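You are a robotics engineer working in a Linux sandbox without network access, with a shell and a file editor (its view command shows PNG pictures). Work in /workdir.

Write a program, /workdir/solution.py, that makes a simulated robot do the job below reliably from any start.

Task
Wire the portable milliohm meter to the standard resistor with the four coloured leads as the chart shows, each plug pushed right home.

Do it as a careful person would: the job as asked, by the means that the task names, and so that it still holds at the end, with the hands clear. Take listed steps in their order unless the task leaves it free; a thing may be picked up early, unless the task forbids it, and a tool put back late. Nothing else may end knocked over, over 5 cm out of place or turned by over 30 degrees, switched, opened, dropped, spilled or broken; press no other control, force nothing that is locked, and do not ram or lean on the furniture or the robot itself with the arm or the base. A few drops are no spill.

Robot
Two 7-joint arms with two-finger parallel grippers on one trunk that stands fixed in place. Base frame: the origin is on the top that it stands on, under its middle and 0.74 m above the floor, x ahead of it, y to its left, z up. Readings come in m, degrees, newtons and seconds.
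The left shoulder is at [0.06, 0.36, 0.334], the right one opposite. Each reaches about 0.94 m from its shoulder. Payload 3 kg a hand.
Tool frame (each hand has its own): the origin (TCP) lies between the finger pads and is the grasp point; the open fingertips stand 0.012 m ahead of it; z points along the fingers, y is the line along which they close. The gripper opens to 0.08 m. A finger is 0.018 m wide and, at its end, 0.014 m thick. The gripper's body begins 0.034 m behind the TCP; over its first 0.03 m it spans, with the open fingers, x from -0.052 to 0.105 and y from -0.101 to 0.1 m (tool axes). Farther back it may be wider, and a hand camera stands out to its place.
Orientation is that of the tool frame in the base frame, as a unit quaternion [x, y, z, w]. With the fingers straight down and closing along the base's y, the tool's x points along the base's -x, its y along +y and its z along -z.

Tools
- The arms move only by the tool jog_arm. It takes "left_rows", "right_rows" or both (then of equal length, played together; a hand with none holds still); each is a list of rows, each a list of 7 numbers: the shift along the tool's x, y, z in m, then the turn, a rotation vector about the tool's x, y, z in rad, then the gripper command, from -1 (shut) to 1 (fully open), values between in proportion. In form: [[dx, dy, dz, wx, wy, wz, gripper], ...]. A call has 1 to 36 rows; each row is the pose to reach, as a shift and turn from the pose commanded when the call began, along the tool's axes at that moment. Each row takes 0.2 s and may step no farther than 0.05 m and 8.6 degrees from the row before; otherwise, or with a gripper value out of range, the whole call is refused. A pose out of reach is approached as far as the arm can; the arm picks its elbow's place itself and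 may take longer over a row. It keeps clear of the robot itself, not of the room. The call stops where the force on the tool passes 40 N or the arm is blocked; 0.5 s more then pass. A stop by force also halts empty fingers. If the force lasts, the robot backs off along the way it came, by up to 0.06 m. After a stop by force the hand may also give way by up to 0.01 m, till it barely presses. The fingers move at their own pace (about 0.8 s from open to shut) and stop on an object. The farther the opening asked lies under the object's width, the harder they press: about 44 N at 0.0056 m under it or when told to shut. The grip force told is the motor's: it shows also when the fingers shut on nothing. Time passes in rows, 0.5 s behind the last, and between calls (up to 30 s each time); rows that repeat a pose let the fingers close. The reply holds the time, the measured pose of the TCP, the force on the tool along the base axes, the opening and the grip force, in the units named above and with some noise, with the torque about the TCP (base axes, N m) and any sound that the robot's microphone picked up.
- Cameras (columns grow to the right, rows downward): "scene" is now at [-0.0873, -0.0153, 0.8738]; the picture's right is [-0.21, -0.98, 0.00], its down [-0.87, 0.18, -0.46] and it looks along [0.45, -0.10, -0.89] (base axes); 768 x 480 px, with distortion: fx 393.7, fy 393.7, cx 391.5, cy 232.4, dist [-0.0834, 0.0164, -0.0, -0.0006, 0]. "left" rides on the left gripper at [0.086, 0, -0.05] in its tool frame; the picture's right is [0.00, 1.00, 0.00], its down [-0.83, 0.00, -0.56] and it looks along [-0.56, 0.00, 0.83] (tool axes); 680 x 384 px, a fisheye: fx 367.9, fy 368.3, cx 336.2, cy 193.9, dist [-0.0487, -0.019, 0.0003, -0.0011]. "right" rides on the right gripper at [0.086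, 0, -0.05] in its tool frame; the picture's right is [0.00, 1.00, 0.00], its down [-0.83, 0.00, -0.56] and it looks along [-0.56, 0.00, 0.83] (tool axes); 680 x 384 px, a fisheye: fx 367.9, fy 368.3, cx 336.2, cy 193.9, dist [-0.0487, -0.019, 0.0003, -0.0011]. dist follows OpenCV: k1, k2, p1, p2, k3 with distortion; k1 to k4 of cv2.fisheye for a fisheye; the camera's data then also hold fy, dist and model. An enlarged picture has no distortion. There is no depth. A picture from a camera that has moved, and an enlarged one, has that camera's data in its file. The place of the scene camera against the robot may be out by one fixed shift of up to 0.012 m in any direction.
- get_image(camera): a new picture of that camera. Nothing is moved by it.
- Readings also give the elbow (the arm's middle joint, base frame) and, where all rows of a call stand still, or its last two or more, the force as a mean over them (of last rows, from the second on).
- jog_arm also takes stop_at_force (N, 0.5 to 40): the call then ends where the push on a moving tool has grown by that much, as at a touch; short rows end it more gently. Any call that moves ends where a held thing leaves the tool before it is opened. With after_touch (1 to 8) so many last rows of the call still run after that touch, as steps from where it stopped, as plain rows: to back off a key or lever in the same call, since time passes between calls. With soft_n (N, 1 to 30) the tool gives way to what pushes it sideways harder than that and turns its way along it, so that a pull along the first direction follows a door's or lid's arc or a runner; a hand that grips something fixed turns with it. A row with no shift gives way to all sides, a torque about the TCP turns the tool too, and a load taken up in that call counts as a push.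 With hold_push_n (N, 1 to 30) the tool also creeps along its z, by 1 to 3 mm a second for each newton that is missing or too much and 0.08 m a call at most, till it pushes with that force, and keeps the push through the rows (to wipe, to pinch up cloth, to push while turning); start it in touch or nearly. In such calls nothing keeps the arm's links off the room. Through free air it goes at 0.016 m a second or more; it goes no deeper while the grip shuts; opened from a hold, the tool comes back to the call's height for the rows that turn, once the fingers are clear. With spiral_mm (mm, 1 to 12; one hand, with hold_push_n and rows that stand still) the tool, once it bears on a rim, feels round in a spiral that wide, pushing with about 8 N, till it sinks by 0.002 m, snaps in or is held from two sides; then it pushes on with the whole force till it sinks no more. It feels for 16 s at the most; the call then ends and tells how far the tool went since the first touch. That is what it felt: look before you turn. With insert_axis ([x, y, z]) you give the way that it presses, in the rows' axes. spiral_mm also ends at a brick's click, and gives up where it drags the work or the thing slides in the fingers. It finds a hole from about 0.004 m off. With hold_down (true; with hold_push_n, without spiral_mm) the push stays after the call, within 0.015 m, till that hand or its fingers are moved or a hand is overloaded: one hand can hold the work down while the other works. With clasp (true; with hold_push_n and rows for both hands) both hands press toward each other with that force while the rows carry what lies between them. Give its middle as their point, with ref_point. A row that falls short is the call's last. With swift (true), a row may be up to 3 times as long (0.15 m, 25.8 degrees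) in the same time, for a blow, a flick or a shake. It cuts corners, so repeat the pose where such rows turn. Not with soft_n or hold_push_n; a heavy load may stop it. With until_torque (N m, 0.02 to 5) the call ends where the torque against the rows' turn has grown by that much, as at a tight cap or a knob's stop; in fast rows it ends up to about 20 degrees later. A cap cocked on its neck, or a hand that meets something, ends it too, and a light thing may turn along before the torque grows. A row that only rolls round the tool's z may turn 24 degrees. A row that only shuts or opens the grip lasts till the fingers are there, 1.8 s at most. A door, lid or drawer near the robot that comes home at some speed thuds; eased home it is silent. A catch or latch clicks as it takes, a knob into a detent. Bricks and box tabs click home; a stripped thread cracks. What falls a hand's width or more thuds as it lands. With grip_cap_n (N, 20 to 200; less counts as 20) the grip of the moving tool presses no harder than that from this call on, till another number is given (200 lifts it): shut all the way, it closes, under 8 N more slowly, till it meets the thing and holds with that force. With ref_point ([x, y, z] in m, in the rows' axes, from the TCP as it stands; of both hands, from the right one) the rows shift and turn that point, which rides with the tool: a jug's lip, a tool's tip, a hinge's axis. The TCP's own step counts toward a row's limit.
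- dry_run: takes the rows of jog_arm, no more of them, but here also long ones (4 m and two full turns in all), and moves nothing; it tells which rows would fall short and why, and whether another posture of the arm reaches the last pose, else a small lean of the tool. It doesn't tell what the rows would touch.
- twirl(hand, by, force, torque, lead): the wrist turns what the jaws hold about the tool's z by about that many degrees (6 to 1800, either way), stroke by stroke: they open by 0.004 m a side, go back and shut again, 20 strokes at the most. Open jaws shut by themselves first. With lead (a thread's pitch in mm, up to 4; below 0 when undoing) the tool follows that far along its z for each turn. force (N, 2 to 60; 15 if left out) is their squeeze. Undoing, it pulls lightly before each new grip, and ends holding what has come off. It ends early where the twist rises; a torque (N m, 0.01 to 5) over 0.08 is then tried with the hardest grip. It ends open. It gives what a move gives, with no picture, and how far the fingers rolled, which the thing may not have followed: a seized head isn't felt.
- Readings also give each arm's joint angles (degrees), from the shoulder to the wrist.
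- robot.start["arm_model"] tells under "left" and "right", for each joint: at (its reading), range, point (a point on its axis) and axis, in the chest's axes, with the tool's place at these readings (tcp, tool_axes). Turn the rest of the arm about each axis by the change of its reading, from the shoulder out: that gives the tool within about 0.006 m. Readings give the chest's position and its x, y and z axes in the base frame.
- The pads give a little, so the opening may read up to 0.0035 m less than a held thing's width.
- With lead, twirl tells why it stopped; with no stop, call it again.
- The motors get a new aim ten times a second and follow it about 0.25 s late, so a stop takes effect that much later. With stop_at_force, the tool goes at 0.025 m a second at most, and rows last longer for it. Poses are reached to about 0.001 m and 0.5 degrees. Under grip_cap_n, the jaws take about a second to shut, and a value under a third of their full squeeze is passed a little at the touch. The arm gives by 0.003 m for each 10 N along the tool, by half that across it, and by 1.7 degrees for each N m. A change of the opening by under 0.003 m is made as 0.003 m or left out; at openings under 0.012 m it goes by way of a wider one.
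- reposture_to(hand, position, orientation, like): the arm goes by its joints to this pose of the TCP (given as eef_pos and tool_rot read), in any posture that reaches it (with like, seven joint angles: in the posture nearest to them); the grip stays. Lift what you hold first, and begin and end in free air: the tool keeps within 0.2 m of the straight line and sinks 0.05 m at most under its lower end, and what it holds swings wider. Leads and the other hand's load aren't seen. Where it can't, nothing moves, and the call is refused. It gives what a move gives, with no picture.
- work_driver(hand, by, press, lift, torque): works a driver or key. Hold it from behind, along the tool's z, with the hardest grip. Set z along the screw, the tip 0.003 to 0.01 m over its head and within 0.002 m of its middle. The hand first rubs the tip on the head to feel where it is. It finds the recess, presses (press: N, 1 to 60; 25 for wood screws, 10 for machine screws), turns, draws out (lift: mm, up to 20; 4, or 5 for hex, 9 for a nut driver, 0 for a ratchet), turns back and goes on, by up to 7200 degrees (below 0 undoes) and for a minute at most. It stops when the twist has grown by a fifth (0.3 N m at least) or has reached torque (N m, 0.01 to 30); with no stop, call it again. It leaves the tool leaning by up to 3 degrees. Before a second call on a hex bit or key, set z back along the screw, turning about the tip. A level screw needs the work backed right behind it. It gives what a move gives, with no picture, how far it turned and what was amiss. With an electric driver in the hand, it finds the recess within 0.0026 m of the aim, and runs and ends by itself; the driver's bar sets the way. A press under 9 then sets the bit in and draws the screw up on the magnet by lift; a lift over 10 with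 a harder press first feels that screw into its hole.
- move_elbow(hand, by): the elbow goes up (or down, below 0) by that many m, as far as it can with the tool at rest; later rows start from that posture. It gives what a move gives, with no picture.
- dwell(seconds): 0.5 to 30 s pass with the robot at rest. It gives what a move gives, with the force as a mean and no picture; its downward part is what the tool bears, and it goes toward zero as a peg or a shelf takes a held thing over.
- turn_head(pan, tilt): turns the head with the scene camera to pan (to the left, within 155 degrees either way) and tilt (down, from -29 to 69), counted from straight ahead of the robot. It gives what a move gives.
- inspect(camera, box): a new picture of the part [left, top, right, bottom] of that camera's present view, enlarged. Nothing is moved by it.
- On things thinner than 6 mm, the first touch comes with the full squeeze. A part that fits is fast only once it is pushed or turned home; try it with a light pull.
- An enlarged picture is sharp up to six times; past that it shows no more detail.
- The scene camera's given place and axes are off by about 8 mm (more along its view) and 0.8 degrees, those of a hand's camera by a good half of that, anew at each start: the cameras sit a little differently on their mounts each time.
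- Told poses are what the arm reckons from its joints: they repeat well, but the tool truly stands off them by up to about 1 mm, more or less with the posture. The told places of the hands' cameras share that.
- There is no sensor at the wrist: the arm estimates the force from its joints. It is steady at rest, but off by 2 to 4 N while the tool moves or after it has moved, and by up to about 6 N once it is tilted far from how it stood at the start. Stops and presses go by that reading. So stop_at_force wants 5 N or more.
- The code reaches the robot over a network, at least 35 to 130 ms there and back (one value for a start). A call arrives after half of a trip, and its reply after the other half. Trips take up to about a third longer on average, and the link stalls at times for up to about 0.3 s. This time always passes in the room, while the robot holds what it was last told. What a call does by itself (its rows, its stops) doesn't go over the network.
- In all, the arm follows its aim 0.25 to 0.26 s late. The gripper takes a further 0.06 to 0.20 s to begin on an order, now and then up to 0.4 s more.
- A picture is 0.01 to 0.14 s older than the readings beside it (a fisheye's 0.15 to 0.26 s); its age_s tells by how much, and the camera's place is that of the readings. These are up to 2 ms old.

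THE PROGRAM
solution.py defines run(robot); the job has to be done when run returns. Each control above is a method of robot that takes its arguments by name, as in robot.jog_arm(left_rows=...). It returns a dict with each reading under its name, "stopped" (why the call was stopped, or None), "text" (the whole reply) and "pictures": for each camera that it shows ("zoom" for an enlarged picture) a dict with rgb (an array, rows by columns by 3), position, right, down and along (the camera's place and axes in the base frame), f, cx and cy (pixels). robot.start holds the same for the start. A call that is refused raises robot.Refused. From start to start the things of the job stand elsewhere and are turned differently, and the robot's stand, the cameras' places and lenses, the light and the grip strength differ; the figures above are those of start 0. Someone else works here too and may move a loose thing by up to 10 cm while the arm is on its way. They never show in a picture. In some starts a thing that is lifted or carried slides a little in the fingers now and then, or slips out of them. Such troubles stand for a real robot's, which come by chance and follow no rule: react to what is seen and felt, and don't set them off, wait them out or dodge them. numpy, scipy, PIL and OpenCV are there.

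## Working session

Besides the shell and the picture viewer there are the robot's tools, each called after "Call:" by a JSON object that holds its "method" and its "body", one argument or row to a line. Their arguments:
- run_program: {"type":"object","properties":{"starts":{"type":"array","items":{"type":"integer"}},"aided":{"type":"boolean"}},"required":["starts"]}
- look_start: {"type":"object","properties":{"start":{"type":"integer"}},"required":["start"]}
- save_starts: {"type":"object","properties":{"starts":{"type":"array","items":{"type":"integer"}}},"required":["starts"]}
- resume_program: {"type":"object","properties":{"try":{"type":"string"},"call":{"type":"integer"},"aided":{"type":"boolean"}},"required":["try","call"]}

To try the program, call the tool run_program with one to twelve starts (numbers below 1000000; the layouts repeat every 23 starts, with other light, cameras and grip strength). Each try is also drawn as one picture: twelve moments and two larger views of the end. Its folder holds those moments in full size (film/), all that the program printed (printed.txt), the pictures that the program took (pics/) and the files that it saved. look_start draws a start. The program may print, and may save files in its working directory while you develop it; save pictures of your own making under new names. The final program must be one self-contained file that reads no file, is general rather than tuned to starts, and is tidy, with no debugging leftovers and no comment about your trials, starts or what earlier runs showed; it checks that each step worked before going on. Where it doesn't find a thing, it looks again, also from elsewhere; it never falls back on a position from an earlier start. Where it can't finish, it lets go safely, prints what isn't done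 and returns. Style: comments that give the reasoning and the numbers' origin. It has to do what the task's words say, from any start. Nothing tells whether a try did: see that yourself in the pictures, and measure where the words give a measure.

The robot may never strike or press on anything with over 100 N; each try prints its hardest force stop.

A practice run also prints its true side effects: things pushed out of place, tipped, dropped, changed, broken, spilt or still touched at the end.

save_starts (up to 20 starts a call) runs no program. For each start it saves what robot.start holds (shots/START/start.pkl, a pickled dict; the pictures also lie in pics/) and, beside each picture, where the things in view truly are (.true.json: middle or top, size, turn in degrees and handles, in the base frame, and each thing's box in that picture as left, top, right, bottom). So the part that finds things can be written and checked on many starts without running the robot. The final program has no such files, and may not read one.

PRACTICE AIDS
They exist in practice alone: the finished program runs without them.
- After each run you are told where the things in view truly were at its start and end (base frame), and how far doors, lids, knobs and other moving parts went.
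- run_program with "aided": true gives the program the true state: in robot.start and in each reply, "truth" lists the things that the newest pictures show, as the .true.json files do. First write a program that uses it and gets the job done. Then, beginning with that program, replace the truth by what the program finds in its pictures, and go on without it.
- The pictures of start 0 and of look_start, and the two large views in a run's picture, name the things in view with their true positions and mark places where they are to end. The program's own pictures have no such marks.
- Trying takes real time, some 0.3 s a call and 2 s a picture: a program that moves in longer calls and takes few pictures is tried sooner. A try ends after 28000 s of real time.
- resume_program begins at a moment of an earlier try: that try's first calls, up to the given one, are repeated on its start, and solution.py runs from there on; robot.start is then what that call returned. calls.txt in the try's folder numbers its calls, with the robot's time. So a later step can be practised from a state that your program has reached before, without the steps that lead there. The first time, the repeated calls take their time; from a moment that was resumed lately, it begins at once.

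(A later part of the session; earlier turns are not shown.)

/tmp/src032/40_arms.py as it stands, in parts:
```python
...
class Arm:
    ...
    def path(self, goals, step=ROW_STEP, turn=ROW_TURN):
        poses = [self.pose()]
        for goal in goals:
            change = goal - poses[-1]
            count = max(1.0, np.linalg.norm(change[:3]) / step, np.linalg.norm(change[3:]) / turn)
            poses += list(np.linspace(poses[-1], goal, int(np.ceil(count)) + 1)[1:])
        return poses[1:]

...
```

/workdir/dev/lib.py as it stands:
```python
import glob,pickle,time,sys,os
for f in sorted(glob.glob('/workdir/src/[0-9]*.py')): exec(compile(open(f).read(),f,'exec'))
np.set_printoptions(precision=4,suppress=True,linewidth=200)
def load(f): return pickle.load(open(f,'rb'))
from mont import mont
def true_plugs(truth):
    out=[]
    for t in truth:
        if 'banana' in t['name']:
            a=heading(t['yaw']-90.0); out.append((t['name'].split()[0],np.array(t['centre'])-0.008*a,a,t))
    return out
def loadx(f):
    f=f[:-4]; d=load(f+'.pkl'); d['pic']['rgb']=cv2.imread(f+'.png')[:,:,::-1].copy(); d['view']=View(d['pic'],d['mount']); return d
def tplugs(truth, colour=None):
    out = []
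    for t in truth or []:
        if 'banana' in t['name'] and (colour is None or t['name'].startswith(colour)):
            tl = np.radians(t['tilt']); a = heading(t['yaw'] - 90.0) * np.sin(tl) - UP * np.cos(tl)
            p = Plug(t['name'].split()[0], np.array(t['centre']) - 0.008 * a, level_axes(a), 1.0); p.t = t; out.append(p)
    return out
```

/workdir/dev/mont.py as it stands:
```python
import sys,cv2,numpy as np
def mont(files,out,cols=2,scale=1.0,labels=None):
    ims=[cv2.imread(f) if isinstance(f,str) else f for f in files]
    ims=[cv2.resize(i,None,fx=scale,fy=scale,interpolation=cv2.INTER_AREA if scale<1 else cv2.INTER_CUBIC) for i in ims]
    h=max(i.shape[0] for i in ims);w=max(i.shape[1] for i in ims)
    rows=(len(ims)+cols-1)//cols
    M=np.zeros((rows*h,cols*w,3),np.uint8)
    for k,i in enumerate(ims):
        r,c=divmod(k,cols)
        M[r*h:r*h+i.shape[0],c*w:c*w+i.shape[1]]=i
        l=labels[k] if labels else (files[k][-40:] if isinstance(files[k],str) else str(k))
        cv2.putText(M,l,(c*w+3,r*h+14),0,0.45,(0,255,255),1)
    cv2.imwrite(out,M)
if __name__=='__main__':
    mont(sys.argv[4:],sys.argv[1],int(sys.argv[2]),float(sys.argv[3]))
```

```bash
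cd /workdir; cat src/10_geometry.py src/20_sockets.py src/30_plugs.py
```

```text
import itertools

import cv2
import numpy as np
from scipy.optimize import least_squares
from scipy.spatial.transform import Rotation

UP = np.array([0.0, 0.0, 1.0])

# The chart: lead colour -> (socket of the meter, socket of the resistor).
CHART = {"red": ("I+", "C1"), "yellow": ("U+", "P1"), "green": ("U-", "P2"), "black": ("I-", "C2")}

# Sizes of the parts (m), measured in enlarged pictures. A panel's frame has its origin in the
# panel's middle, x toward the top of its lettering and y to the reader's left.
PANEL_HEIGHT = 0.068
BOARD_HEIGHT = 0.012
PANEL_HALF = {"meter": (0.070, 0.105), "resistor": (0.070, 0.075)}
SOCKETS = {
    "I+": ("meter", "red", (-0.035, 0.0675)),
    "U+": ("meter", "yellow", (-0.035, 0.0225)),
    "U-": ("meter", "green", (-0.035, -0.0225)),
    "I-": ("meter", "black", (-0.035, -0.0675)),
    "C1": ("resistor", "brass", (0.030, 0.040)),
    "P1": ("resistor", "brass", (-0.028, 0.040)),
    "C2": ("resistor", "brass", (0.030, -0.040)),
    "P2": ("resistor", "brass", (-0.028, -0.040)),
}
COLLAR_RADIUS = 0.0093
COLLAR_HEIGHT = PANEL_HEIGHT + 0.0004


# ---------------------------------------------------------------------------- geometry

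def unit(vector):
    vector = np.asarray(vector, float)
    return vector / np.linalg.norm(vector, axis=-1, keepdims=True)


def heading(yaw):
    """The level unit vector of a direction given in degrees from x toward y."""
    yaw = np.radians(yaw)
    return np.stack([np.cos(yaw), np.sin(yaw), np.zeros_like(yaw)], -1)


def yaw_of(vector):
    return float(np.degrees(np.arctan2(vector[1], vector[0])))


def wrap(angle, middle=0.0):
    return (angle - middle + 180.0) % 360.0 - 180.0 + middle


def turn2d(yaw):
    cos, sin, _ = heading(yaw)
    return np.array([[cos, -sin], [sin, cos]])


def on_panel(pose, local, height=COLLAR_HEIGHT):
    """Base-frame points of panel-frame points, for a panel at pose (x, y, yaw)."""
    flat = np.asarray(local) @ turn2d(pose[2]).T + pose[:2]
    return np.concatenate([flat, np.full(flat.shape[:-1] + (1,), height)], -1)


def ramp(value, low, high):
    return np.clip((value - low) / (high - low), 0.0, 1.0)


def level_grid(middle, half, step, height, yaw=0.0):
    """A raster of points on a level plane: rows run along its x, columns along its y."""
    along_x, along_y = (np.arange(-round(h / step), round(h / step) + 1) * step for h in half)
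    local = np.stack(np.meshgrid(along_x, along_y, indexing="ij"), -1)
    return on_panel(np.array([middle[0], middle[1], yaw]), local, height).astype(np.float32)


class View:
    """A picture with its camera. mount is that camera's error (shift, turn) in its own axes."""

    def __init__(self, picture, mount=np.zeros(6)):
        self.picture, self.mount = picture, mount
        self.rgb = np.asarray(picture["rgb"], np.float32)
        told = np.column_stack([picture["right"], picture["down"], picture["along"]])
        self.origin = np.asarray(picture["position"]) + told @ mount[:3]
        self.axes = told @ Rotation.from_rotvec(mount[3:]).as_matrix()
        self.focal = np.array([picture["f"], picture.get("fy", picture["f"])])
        self.centre = np.array([picture["cx"], picture["cy"]])
        self.size = np.array(self.rgb.shape[1::-1])
        self.colours = {}

    def project(self, points):
        local = (np.asarray(points) - self.origin) @ self.axes
        flat = local[..., :2] / np.maximum(local[..., 2:], 1e-4)
        model, dist = self.picture.get("model"), self.picture.get("dist")
        if dist is not None:
            radius = np.maximum(np.hypot(flat[..., :1], flat[..., 1:]), 1e-9)
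            if model == "fisheye":
                angle = np.arctan(radius)
                flat = flat * (angle / radius * np.polyval([*dist[::-1], 1.0], angle * angle))
            else:
                # The tangential terms come to less than a pixel.
                flat = flat * np.polyval([dist[4], dist[1], dist[0], 1.0], radius * radius)
        return flat * self.focal + self.centre

    def shows(self, points, margin=2):
        pixels = self.project(points)
        return np.all((pixels > margin) & (pixels < self.size - 1 - margin), -1)

    def sample(self, points, image=None):
        """The picture's (or image's) values at base-frame points; 0 outside the picture."""
        image = self.rgb if image is None else image
        pixels = np.clip(self.project(points), -9, 9999).astype(np.float32)
        values = cv2.remap(image, pixels.reshape(len(pixels), -1, 2), None, cv2.INTER_LINEAR)
        return values.reshape(pixels.shape[:-1] + image.shape[2:])


# ---------------------------------------------------------------------------- sockets

SPOKES = heading(np.arange(0.0, 360.0, 7.5))


def peak_offset(profiles):
    """Sub-sample place of each row's maximum, by a parabola through its three top values."""
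    rows = np.arange(len(profiles))
    top = np.clip(profiles.argmax(1), 1, profiles.shape[1] - 2)
    before, at, after = (profiles[rows, top + k] for k in (-1, 0, 1))
    return top + np.clip(0.5 * (before - after) / np.minimum(before - 2 * at + after, -1e-9), -1, 1)


def fit_collar(view, guess):
    """Fits a circle to a collar's outer edge. Gives its middle and the share of the edge seen."""
    step = 0.0002
    radii = COLLAR_RADIUS + np.arange(-12, 13) * step
    middle = np.array([guess[0], guess[1], COLLAR_HEIGHT])
    for _ in range(2):
        colours = view.sample(middle + SPOKES[:, None] * radii[:, None])
        contrast = unit(np.median(colours[:, -1] - colours[:, 0], 0) + 1e-6)
        edge = (peak_offset(np.gradient(colours @ contrast, axis=1)) - 12) * step
        terms = np.column_stack([SPOKES[:, :2], np.ones(len(SPOKES))])
        weight = np.ones(len(SPOKES))
        for _ in range(6):
            fit = np.linalg.lstsq(terms * weight[:, None], edge * weight, rcond=None)[0]
            miss = np.abs(edge - terms @ fit)
            weight = 1.0 / (1.0 + (miss / 0.0004) ** 2)
        middle[:2] += fit[:2]
    return middle, float(np.mean(miss < 0.0005)) * (abs(fit[2]) < 0.001)


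def collar_kind(ring, panel):
    """Names a collar from its colour against that of the panel round it."""
    red, green, blue = ring / (panel + 1.0)
    if red + green > 2.7 or (red > 1.25 * blue and green > 1.1 * blue and blue > 0.85):
        return "brass"
    if red > 1.3 * green:
        return "red"
    if green > 1.15 * red:
        return "green"
    return "yellow" if green > 1.15 * blue else "black"


def find_collars(view, middle, half):
    """All free socket collars within a level window, as (middle, kind)."""
    step = 0.001
    grid = level_grid(middle, half, step, COLLAR_HEIGHT)
    plan = view.sample(grid)
    radius = np.hypot(*np.mgrid[-14:15, -14:15]) * step
    zones = []
    # A collar is an even ring from 5 to 9.3 mm, on an even panel, round a middle of another colour.
    for inner, outer in ((0.0, 0.004), (0.006, 0.0083), (0.0108, 0.0128)):
        kernel = ((radius >= inner) & (radius <= outer)).astype(np.float32)
        kernel /= kernel.sum()
        mean = cv2.filter2D(plan, -1, kernel)
        zones.append((mean, (cv2.filter2D(plan * plan, -1, kernel) - mean * mean).sum(2)))
    (core, _), (ring, ring_spread), (panel, panel_spread) = zones
    contrast = np.minimum(((ring - panel) ** 2).sum(2), 6.0 * ((ring - core) ** 2).sum(2))
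    score = contrast / (ring_spread + panel_spread + 100.0)
    collars = []
    for row, col in np.argwhere((score > 1.2) & (score == cv2.dilate(score, np.ones((15, 15))))):
        place, seen = fit_collar(view, grid[row, col])
        if seen > 0.7:
            collars.append((place, collar_kind(ring[row, col], panel[row, col])))
    return collars


def covered_spots(view, place):
    """Where a plug or a cord shows on and round the collar near place, from its middle. A bare collar is
    of one colour all round, and so is the panel next to it; shadows come to 0.18, black on brass to 0.36."""
    rings = np.multiply.outer(np.add.outer((0.007, 0.0115), (-0.0006, 0.0, 0.0006)), SPOKES)
    middles = level_grid(place, (0.003, 0.003), 0.0006, COLLAR_HEIGHT).reshape(-1, 3)
    colours = np.log(view.sample(middles[:, None, None, None] + rings).mean(2) + 15.0)
    change = colours - np.median(colours, 2, keepdims=True)
    shade = change.mean(3, keepdims=True)
    oddness = np.hypot(np.linalg.norm(change - shade, axis=3), 0.5 * shade[..., 0])
    best = np.minimum(oddness, 0.25).sum((1, 2)).argmin()
    spots = rings[:, 1][oddness[best] > 0.25]
    # A cord is three spots wide.
    return spots if len(spots) >= 3 else spots[:0]


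def is_bare(view, place):
    return not len(covered_spots(view, place))


def panel_poses(collars, names, yaw=0.0):
    """All poses of a panel that put these of its sockets on collars. A single one leaves the yaw as given."""
    layout = np.array([SOCKETS[name][2] for name in names])
    poses = []
    for (first, _), (last, _) in itertools.product(collars, repeat=2):
        if len(names) > 1:
            yaw = wrap(yaw_of(last - first) - yaw_of(layout[-1] - layout[0]))
        pose = np.array([*((first + last)[:2] - turn2d(yaw) @ (layout[0] + layout[-1])) / 2, yaw])
        nearest = [min(collars, key=lambda collar: np.linalg.norm(collar[0] - place))
                   for place in on_panel(pose, layout)]
        misses = np.linalg.norm([place for place, _ in nearest] - on_panel(pose, layout), axis=1)
        # Glare may bleach the colour of one collar in four.
        alike = np.mean([kind == SOCKETS[name][1] for (_, kind), name in zip(nearest, names)])
        if misses.max() < 0.005 and alike >= 0.75:
            poses.append(pose)
    return poses


def find_panel(view, collars, panel):
    """The pose of a panel all of whose four sockets are among the collars, or None."""
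    names = [name for name in SOCKETS if SOCKETS[name][0] == panel]

    def lettering(pose):
        # The resistor's sockets fit both ways round; each label stands 20 mm above its socket.
        labels = on_panel(pose, np.add([SOCKETS[name][2] for name in names], (0.020, 0.0)))
        return sum(view.sample(level_grid(label, (0.007, 0.010), 0.001, PANEL_HEIGHT, pose[2])).std()
                   for label in labels)

    return max(panel_poses(collars, names), key=lettering, default=None)


def calibrate(sightings, panels):
    """Solves for a hand camera's mounting error and the panels' poses from (picture, socket, pixel).

    The sockets stand still while the hand turns over them, so what seems to move is that error.
    """
    def unpack(values):
        return values[:6], dict(zip(panels, values[6:].reshape(-1, 3)))

    def misses(values):
        mount, poses = unpack(values)
        # Priors from the stated mounting errors (about 5 mm, more along the view, and half a
        # degree); a sighting is good to 0.5 mm, as the arm's own reckoning is.
        out = [mount[:3] / (0.0035, 0.0035, 0.006), mount[3:] / 0.006]
        for picture, names, pixels in sightings:
            view = View({**picture, "rgb": np.zeros((1, 1, 3))}, mount)
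            places = np.array([on_panel(poses[SOCKETS[n][0]], SOCKETS[n][2]) for n in names])
            metres = np.linalg.norm(places - view.origin, axis=1, keepdims=True) / view.focal
            out.append(((view.project(places) - pixels) * metres / 0.0005).ravel())
        return np.concatenate(out)

    start = np.concatenate([np.zeros(6), *panels.values()])
    return unpack(least_squares(misses, start, loss="soft_l1", f_scale=2.0, x_scale="jac").x)


# ---------------------------------------------------------------------------- plugs

# A plug (m): a square body with rounded edges, the pin ahead of it, a boot and the cord behind.
BODY_HALF_LENGTH = 0.015
BODY_HALF_WIDTH = 0.006
BODY_ROUNDING = 0.002
PIN_LENGTH = 0.016
PIN_RADIUS = 0.002
PIN_REACH = BODY_HALF_LENGTH + PIN_LENGTH
# The boot's two rims: their radii, and their heights over the collar with the plug right home.
BOOT_RADII = (0.0031, 0.0046)
BOOT_HEIGHTS = (0.0406, 0.030)
# Openings as they read on a plug held by its flats and on a cord; the pads give 1 to 2 mm.
NARROWEST_FLAT, WIDEST_FLAT = 0.0098, 0.0125
THINNEST_CORD, THICKEST_CORD = 0.001, 0.005
# Where its outline is checked, from the body's middle: along the boot, the body and the pin.
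STATIONS = np.concatenate([np.linspace(-0.024, -0.018, 4), np.linspace(-0.012, 0.012, 11),
                           np.linspace(0.019, 0.029, 8)])


def likeness(rgb, colour):
    """From 0 to 1, how much pixels look like a lead of that colour, or like the blue bench.

    Each ramp lies between the lead's own values and those of its nearest look-alike: yellow for
    red, the wooden board for yellow, the shaded bench for green and black.
    """
    red, green, blue = np.moveaxis(rgb, -1, 0)
    top = np.maximum(np.maximum(red, green), blue) + 3.0
    if colour == "red":
        return ramp((red - np.maximum(green, blue)) / top, 0.25, 0.45)
    if colour == "yellow":
        return ramp((np.minimum(red, green) - blue) / top, 0.30, 0.43)
    if colour == "green":
        return ramp((green - np.maximum(red, blue)) / top, 0.10, 0.26)
    bluish = (blue - red) / top
    if colour == "blue":
        return ramp(bluish, 0.30, 0.40)
    # How blue the bench comes out depends on the camera: 0.5 to 0.6.
    bench = np.median(np.append(bluish[bluish > 0.4], 0.5))
    tint = (np.maximum(red, green) - np.minimum(np.minimum(red, green), blue)) / top
    return ramp(bench - bluish, 0.08, 0.24) * ramp(tint, 0.42, 0.26) * ramp(top, 140.0, 105.0) * (top > 3.0)


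def colour_map(view, colour):
    if colour not in view.colours:
        view.colours[colour] = likeness(cv2.GaussianBlur(view.rgb, (0, 0), 0.6), colour).astype(np.float32)
    return view.colours[colour]


class Plug:
    """A plug's pose: the middle of its body, and axes (toward the pin, sideways, upward)."""

    def __init__(self, colour, middle, axes, score=0.0):
        self.colour, self.middle, self.axes, self.score = colour, np.asarray(middle, float), axes, score
        self.axis = axes[:, 0]
        self.tip = self.middle + PIN_REACH * self.axis

    def out_of(self, origin, axes):
        """This plug, given in a frame with that origin and those axes, in the frame round it."""
        return Plug(self.colour, origin + axes @ self.middle, axes @ self.axes, self.score)

    def into(self, origin, axes):
        return self.out_of(-origin @ axes, axes.T)

    def on_edge(self):
        """This plug rolled onto an edge, as a twisted cord may hold it."""
        roll = Rotation.from_euler("x", 45.0, degrees=True).as_matrix()
        return Plug(self.colour, self.middle, self.axes @ roll, self.score)


class Cord(Plug):
    """A straight piece of cord, given as a plug that would lie in its place."""


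def level_axes(axis):
    """Axes with the first along axis and the second level."""
    side = unit(np.cross(UP, axis) + [0.0, 1e-9, 0.0])
    return np.column_stack([axis, side, np.cross(axis, side)])


def stencil(along, across):
    return np.array(list(itertools.product(along, across))) / 1000.0


# Where a plug's colour has to be, and where not, in mm along and across it from the body's middle.
BODY_MARKS = stencil((-13, -9, -4, 0, 4, 9, 13), (-4, 0, 4))
BOOT_MARKS = stencil((-18, -20, -22, -25, -28), (0,))
FLANK_MARKS = stencil((-12, -6, 0, 6, 12), (-11, -8.5, 8.5, 11))
NECK_MARKS = stencil((-20, -24), (-9, -6, 6, 9))
FRONT_MARKS = stencil((19, 22, 26), (-4, 0, 4))
CORD_MARKS = stencil(range(-15, 16, 3), (0,))


def shares(view, colour, middles, axes, *stencils):
    """For each stencil, laid on these middles and directions: how much of it shows that colour."""
    frames = np.stack([axes, unit(np.cross(axes, middles - view.origin))], 1)
    return [view.sample(middles[:, None] + marks @ frames, colour_map(view, colour)).mean(1) for marks in stencils]


def plug_score(view, colour, middles, axes):
    """From 0 to 1, how well plugs with these middles and directions match the picture."""
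    body, boot, flank, neck, front = shares(view, colour, middles, axes,
                                            BODY_MARKS, BOOT_MARKS, FLANK_MARKS, NECK_MARKS, FRONT_MARKS)
    score = body ** 2 * (0.3 + 0.7 * boot) * (1.0 - flank) * (1.0 - 0.6 * neck) * (1.0 - 0.7 * front)
    if colour == "black":
        # In dim light a pin passes for black as well, but it is still the brighter end.
        pin, boot = (view.sample(middles[:, None] + way * BOOT_MARKS[:, :1] * axes[:, None])[..., 0].mean(1)
                     for way in (-1, 1))
        score *= ramp(pin / (boot + 1.0), 0.5, 1.1)
    return score


def distinct(found):
    """The likely ones among finds, best first and each once. A cord across a plug halves its score."""
    plugs = []
    for plug in sorted(found, key=lambda plug: -plug.score):
        if plug.score > 0.3 and all(np.linalg.norm(plug.middle - other.middle) > 0.011 for other in plugs):
            plugs.append(plug)
    return plugs


def spot_plugs(view, colour, middle, half, height=BODY_HALF_WIDTH):
    """Plug-shaped blobs within a level window, best first, placed as if they lay at that height."""
    step = 0.0015
    grid = level_grid(middle, half, step, height)
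    mask = (view.sample(grid, colour_map(view, colour)) > 0.5).astype(np.uint8)
    depth = cv2.GaussianBlur(cv2.distanceTransform(mask, cv2.DIST_L2, 5), (0, 0), 1.0) * step
    # A cord is 2 mm deep, a plug's body 6 mm, and more where it lies nearer to the camera.
    cores = (depth > 0.0037) & (depth < 0.014) & (depth == cv2.dilate(depth, np.ones((11, 11))))
    seeds = []
    for seed in grid[cores].astype(float):
        if all(np.linalg.norm(seed - other) > 0.007 for other in seeds):
            seeds.append(seed)
    tries = np.array(list(itertools.product(np.arange(0, 360, 10), np.arange(-12, 13, 3) / 1000.0)))
    axes = heading(tries[:, 0])
    found = []
    for seed in seeds:
        middles = seed + axes * tries[:, 1:]
        scores = plug_score(view, colour, middles, axes)
        best = scores.argmax()
        found.append(Plug(colour, middles[best], level_axes(axes[best]), float(scores[best])))
    return distinct(found)


def outline(plug, view):
    """The sides of boot, body and pin, and the body's front, as that view shows them. Each entry is
    a point from the body's middle and its outward direction."""
    sight = unit(plug.middle - view.origin)
    across = unit(np.cross(plug.axis, sight))
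    ahead, toward = np.cross(sight, across), np.cross(plug.axis, across)
    inner = BODY_HALF_WIDTH - BODY_ROUNDING
    half_width = inner * np.abs(across @ plug.axes).sum() + BODY_ROUNDING
    widths = np.interp(STATIONS, (-0.025, -0.015, -0.014, 0.015, 0.016),
                       (*BOOT_RADII, half_width, half_width, PIN_RADIUS))
    sides = [(station * plug.axis + width * normal, normal)
             for normal in (across, -across) for station, width in zip(STATIONS, widths)]
    edge = ((BODY_HALF_LENGTH - BODY_ROUNDING) * plug.axis + inner * np.sign(ahead @ toward) * toward
            + BODY_ROUNDING * ahead)
    front = [(edge + offset * across, ahead) for offset in np.linspace(-0.0036, 0.0036, 7)]
    return np.array(sides), np.array(front)


def crispness(view, points, steps):
    """From 0 to 1, how sharp an edge lies between the points a step before and behind these."""
    change = np.linalg.norm(view.sample(points + steps) - view.sample(points - steps), axis=-1)
    return change / (change + 20.0)


def edge_contrast(view, colour, points, normals, bare=False):
    """Up to 1, how well an outline (the last axis but one) follows an edge. Half of it is for any
    crisp step, half for the lead's colour ending there. On bare metal that colour counts against
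    it, since a cord is just as thick as the pin; not so black, which the pin mirrors."""
    steps = normals[..., None, :] * np.linspace(0.00025, 0.0014, 4)[:, None]
    within, without = (view.sample(points[..., None, :] + way * steps, colour_map(view, colour)).mean(-1)
                       for way in (-1, 1))
    coloured = np.where(bare, -0.5 * within * (colour != "black"), within - without)
    return 0.5 * (coloured + crispness(view, points, steps[..., 0, :])).mean(-1)


def pin_shows(view, plug):
    """Whether both sides of the pin show in their places: true fits come to 0.5 and more, misfits to 0.44."""
    points, normals = outline(plug, view)[0].swapaxes(0, 1)
    sides = crispness(view, plug.middle + points, 0.0003 * normals).reshape(2, -1)
    return sides[:, STATIONS > BODY_HALF_LENGTH].mean(1).min() > 0.47


def fit_plug(view, plug, normal, reach, turn):
    """Slides (within reach) and turns (within turn, degrees) the plug in the plane square to
    normal until its outline fits the view. Its score is then the contrast of that outline."""
    across = np.cross(normal, plug.axis)
    on_pin = np.tile(STATIONS > BODY_HALF_LENGTH, 2)
    middle, axes = plug.middle, plug.axes
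    for span, angle in ((reach, turn), (reach / 5, turn / 5)):
        sides, front = outline(Plug(plug.colour, middle, axes), view)
        turns = Rotation.from_rotvec(np.radians(np.linspace(-angle, angle, 21))[:, None] * normal).as_matrix()
        shifts = np.linspace(-span, span, 21)[:, None] * across
        points, normals = np.einsum("tij,pkj->ktpi", turns, sides)
        contrast = edge_contrast(view, plug.colour, middle + shifts[:, None, None] + points, normals, on_pin)
        shift, turned = np.unravel_index(contrast.argmax(), contrast.shape)
        middle, axes = middle + shifts[shift], turns[turned] @ axes
        points, normals = np.einsum("ij,pkj->kpi", turns[turned], front)
        slides = np.linspace(-span, span, 41)[:, None] * axes[:, 0]
        ending = edge_contrast(view, plug.colour, middle + slides[:, None] + points, normals)
        if ending.max() > 0.25:
            middle = middle + slides[ending.argmax()]
    return Plug(plug.colour, middle, axes, float(contrast.max()))


def locate_plugs(views, colour, middle, half):
    """The plugs that two or more views agree on, best first. Where the lines of sight meet tells a
    plug's height, and rules out look-alikes on the floor or on the hand itself."""
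    plugs = []
    heights = np.arange(-0.004, PANEL_HEIGHT + 0.02, 0.002)[:, None]
    for view in views:
        for blob in spot_plugs(view, colour, middle, half):
            sight = blob.middle - view.origin
            middles = view.origin + sight * (heights - view.origin[2]) / sight[2]
            scores = np.sort([plug_score(other, colour, middles, np.broadcast_to(blob.axis, middles.shape))
                              for other in views], 0)
            total = scores.sum(0)
            weights = np.maximum(total - 0.9 * total.max(), 0.0) + 1e-9
            agreement = float(np.sqrt(scores[-2:, total.argmax()].prod()))
            plugs.append(Plug(colour, np.average(middles, 0, weights), blob.axes, agreement))
    return distinct(plugs)


def vivid(view):
    """The view with the colours of thin things raised: a cord three pixels wide takes on the bench's."""
    detail = view.rgb - cv2.medianBlur(view.rgb.astype(np.uint8), 11)
    rgb = np.clip(view.rgb + 0.6 * (detail - detail.mean(2, keepdims=True)), 1, 255)
    return View({**view.picture, "rgb": rgb}, view.mount)


def locate_cords(views, colour, middle, half):
    """Straight pieces of a cord, about 3 cm apart, that most of the views show lying on the bench top."""
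    views = [vivid(view) for view in views]
    grid = level_grid(middle, half, 0.0015, PIN_RADIUS)
    # Blurred by 3 mm, a cord comes to about 0.5 and a plug's body to nearly 1.
    seen = cv2.GaussianBlur(np.median([view.sample(grid, colour_map(view, colour)) for view in views], 0), (0, 0), 2.0)
    axes = heading(np.arange(0.0, 180.0, 6.0))
    cords = []
    for seed in grid[(seen > 0.2) & (seen < 0.85) & (seen == cv2.dilate(seen, np.ones((21, 21))))]:
        middles = np.broadcast_to(seed, axes.shape)
        # Bare bench on both sides leaves room for the fingers, and rules out the furniture's dark edges.
        line, bench = np.median([shares(view, colour, middles, axes, CORD_MARKS)
                                 + shares(view, "blue", middles, axes, FLANK_MARKS) for view in views], 0)
        scores = line - 4.0 * (1.0 - bench)
        cords.append(Cord(colour, (*seed[:2], BODY_HALF_WIDTH), level_axes(axes[scores.argmax()]), float(scores.max())))
    return distinct(cords)


def gap_under(view, colour, socket):
    """How far the plug in that socket stands off home, in a view from the side; None if none shows.

    It goes by the two rims of the boot, which stand clear of any cord on the panel."""
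    toward = unit((view.origin - socket) * (1, 1, 0))
    across = np.cross(UP, toward)
    body = socket + 0.018 * UP + BODY_MARKS @ np.array([UP, across])
    if view.sample(body, colour_map(view, colour)).mean() < 0.5:
        return None
    gaps = np.arange(-0.0015, 0.012, 0.0001)
    score = 1.0
    for height, radius in zip(BOOT_HEIGHTS, BOOT_RADII):
        rims = (socket + radius * toward + (height + gaps)[:, None, None] * UP
                + np.linspace(-0.9, 0.9, 15)[:, None] * radius * across)
        score = score * crispness(view, rims, 0.0002 * UP).mean(1)
    return float(gaps[score.argmax()])
```

```bash
cd /workdir; ls runs/032_start44 | grep -v '^x' | head -20; ls runs/032_start44/film; ls runs/032_start44 | tail -8; cat > dev/t36.py <<'E'
from lib import *
import matplotlib; matplotlib.use('Agg')
E
python3 -c "import matplotlib; print(matplotlib.__version__)"; cd dev; python3 - <<'E'
from lib import *
fs=sorted(glob.glob('../runs/032_start44/x*.pkl'),key=lambda f:int(os.path.basename(f)[1:].split('_')[0]))
d=load(fs[-1])
for t in d['truth']:
    print({k:v for k,v in t.items() if k!='corners'}, len(t.get('corners',[])))
    if 'black test' in t['name']: print(np.array(t['corners']))
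E
```

```text
calls.txt
film
film.png
pics
printed.txt
solution.py
00_0s.png
01_36s.png
02_72s.png
03_113s.png
04_162s.png
05_251s.png
06_363s.png
07_499s.png
08_662s.png
09_785s.png
10_902s.png
11_1007s.png
x577_left_sideways_error.pkl
x577_left_sideways_error.png
x588_left_push_home.pkl
x588_left_push_home.png
x596_left_check_kit.pkl
x596_left_check_kit.png
x599_left_check_kit.pkl
x599_left_check_kit.png
{'name': 'yellow test lead', 'centre': [0.183, -0.19, 0.092], 'top_z': 0.136} 4
{'name': 'yellow banana plug', 'centre': [0.239, -0.271, 0.075], 'size': [0.012, 0.012, 0.046], 'yaw': -95.0, 'tilt': 0, 'foot_top_z': [0.052, 0.098]} 0
{'name': 'yellow banana plug', 'centre': [0.232, -0.078, 0.075], 'size': [0.012, 0.012, 0.046], 'yaw': 99.0, 'tilt': 0, 'foot_top_z': [0.052, 0.098]} 0
{'name': 'red test lead', 'centre': [0.208, -0.173, 0.12], 'top_z': 0.148} 4
{'name': 'red banana plug', 'centre': [0.297, -0.27, 0.075], 'size': [0.012, 0.012, 0.046], 'yaw': -90.0, 'tilt': 0, 'foot_top_z': [0.052, 0.098]} 0
{'name': 'red banana plug', 'centre': [0.232, -0.033, 0.075], 'size': [0.012, 0.012, 0.046], 'yaw': 93.0, 'tilt': 0, 'foot_top_z': [0.052, 0.098]} 0
{'name': 'black test lead', 'centre': [0.201, -0.274, 0.109], 'top_z': 0.137} 4
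[[ 0.297 -0.351  0.106]
 [ 0.233 -0.168  0.12 ]
 [ 0.136 -0.285  0.064]
 [ 0.153 -0.305  0.048]]
{'name': 'black banana plug', 'centre': [0.297, -0.35, 0.075], 'size': [0.012, 0.012, 0.046], 'yaw': 172.0, 'tilt': 0, 'foot_top_z': [0.052, 0.098]} 0
{'name': 'black banana plug', 'centre': [0.232, -0.168, 0.075], 'size': [0.012, 0.012, 0.046], 'yaw': -84.0, 'tilt': 0, 'foot_top_z': [0.052, 0.098]} 0
{'name': 'green test lead', 'centre': [0.17, -0.232, 0.086], 'top_z': 0.13} 4
{'name': 'green banana plug', 'centre': [0.232, -0.123, 0.075], 'size': [0.012, 0.012, 0.046], 'yaw': 5.0, 'tilt': 0, 'foot_top_z': [0.052, 0.098]} 0
{'name': 'green banana plug', 'centre': [0.239, -0.35, 0.075], 'size': [0.012, 0.012, 0.046], 'yaw': 81.0, 'tilt': 0, 'foot_top_z': [0.052, 0.098]} 0
{'name': 'standard resistor', 'centre': [0.267, -0.31, 0.04], 'size': [0.15, 0.14, 0.056], 'yaw': -90.0, 'tilt': 0, 'foot_top_z': [0.012, 0.068]} 0
{'name': 'four-wire kit board', 'centre': [0.322, -0.19, 0.006], 'size': [0.44, 0.32, 0.012], 'yaw': -90.0, 'tilt': 0, 'foot_top_z': [0.0, 0.012]} 0
{'name': 'portable milliohm meter', 'centre': [0.267, -0.101, 0.04], 'size': [0.21, 0.14, 0.056], 'yaw': -90.0, 'tilt': 0, 'foot_top_z': [0.012, 0.068]} 0
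{'name': 'wiring chart', 'centre': [0.589, -0.15, 0.133], 'size': [0.42, 0.193, 0.265], 'yaw': -90.0, 'tilt': 0, 'foot_top_z': [0.0, 0.265]} 0Traceback (most recent call last):
  File "<string>", line 1, in <module>
    import matplotlib; print(matplotlib.__version__)
    ^^^^^^^^^^^^^^^^^
ModuleNotFoundError: No module named 'matplotlib'
```

View /workdir/runs/032_start44/film.png

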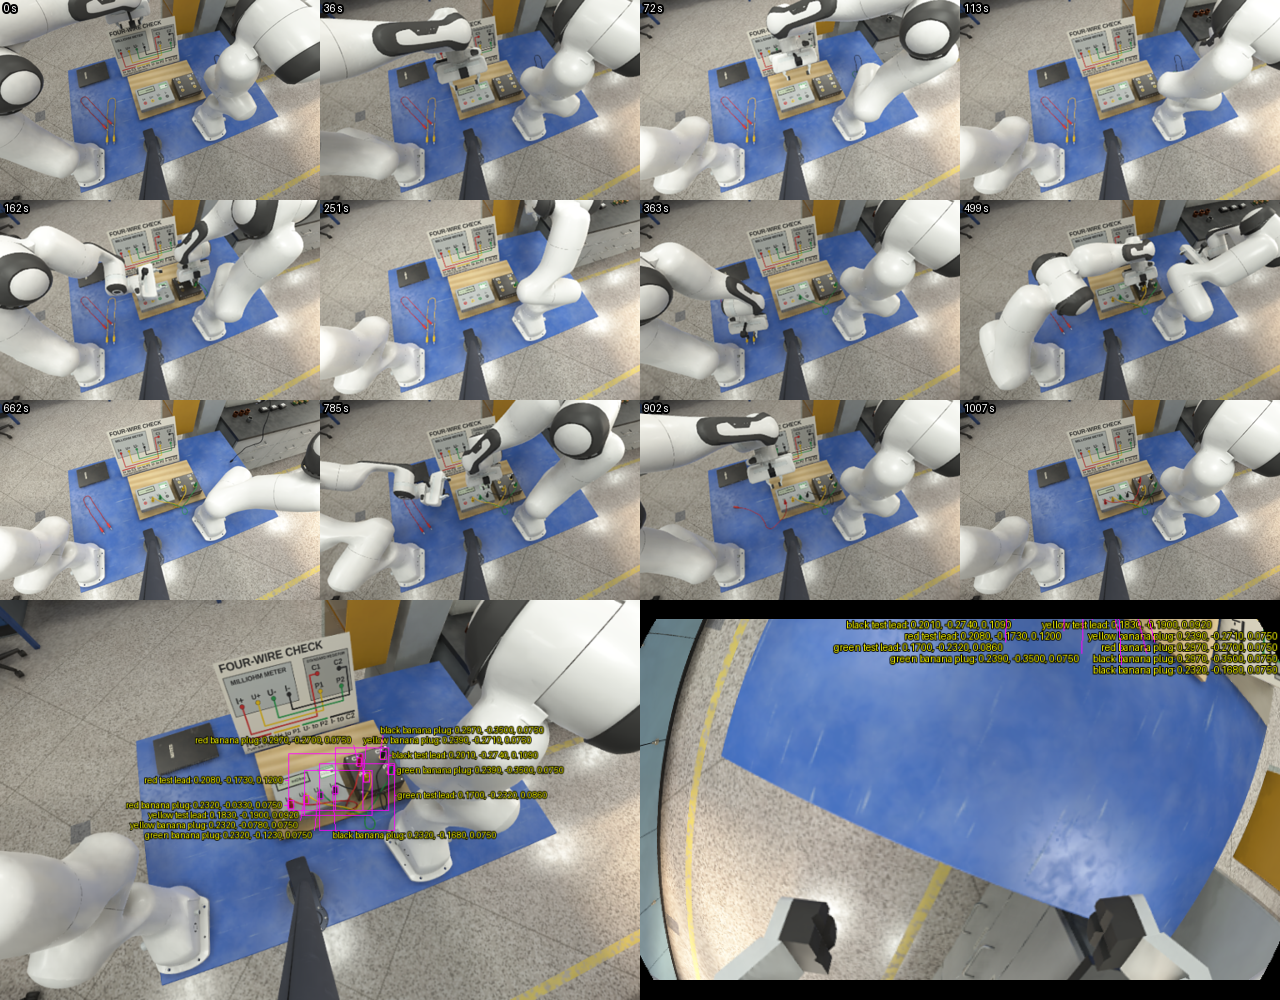

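```bash
cd /workdir; fs=""; for d in runs/032_start*; do fs="$fs $(ls $d/x*check_kit.png | sort -t x -k2 -n | tail -2 | head -1)"; done; echo $fs; python3 dev/mont.py /tmp/m.png 4 0.6 $fs; python3 -c "
import cv2; print(cv2.imread('/tmp/m.png').shape)"
```

```text
runs/032_start25/x773_left_check_kit.png runs/032_start27/x512_left_check_kit.png runs/032_start28/x667_left_check_kit.png runs/032_start29/x510_left_check_kit.png runs/032_start30/x590_left_check_kit.png runs/032_start33/x585_left_check_kit.png runs/032_start42/x533_left_check_kit.png runs/032_start44/x596_left_check_kit.png runs/032_start51/x721_left_check_kit.png runs/032_start53/x1160_left_check_kit.png runs/032_start65/x620_left_check_kit.png runs/032_start67/x1043_left_check_kit.png
(1224, 1632, 3)
```

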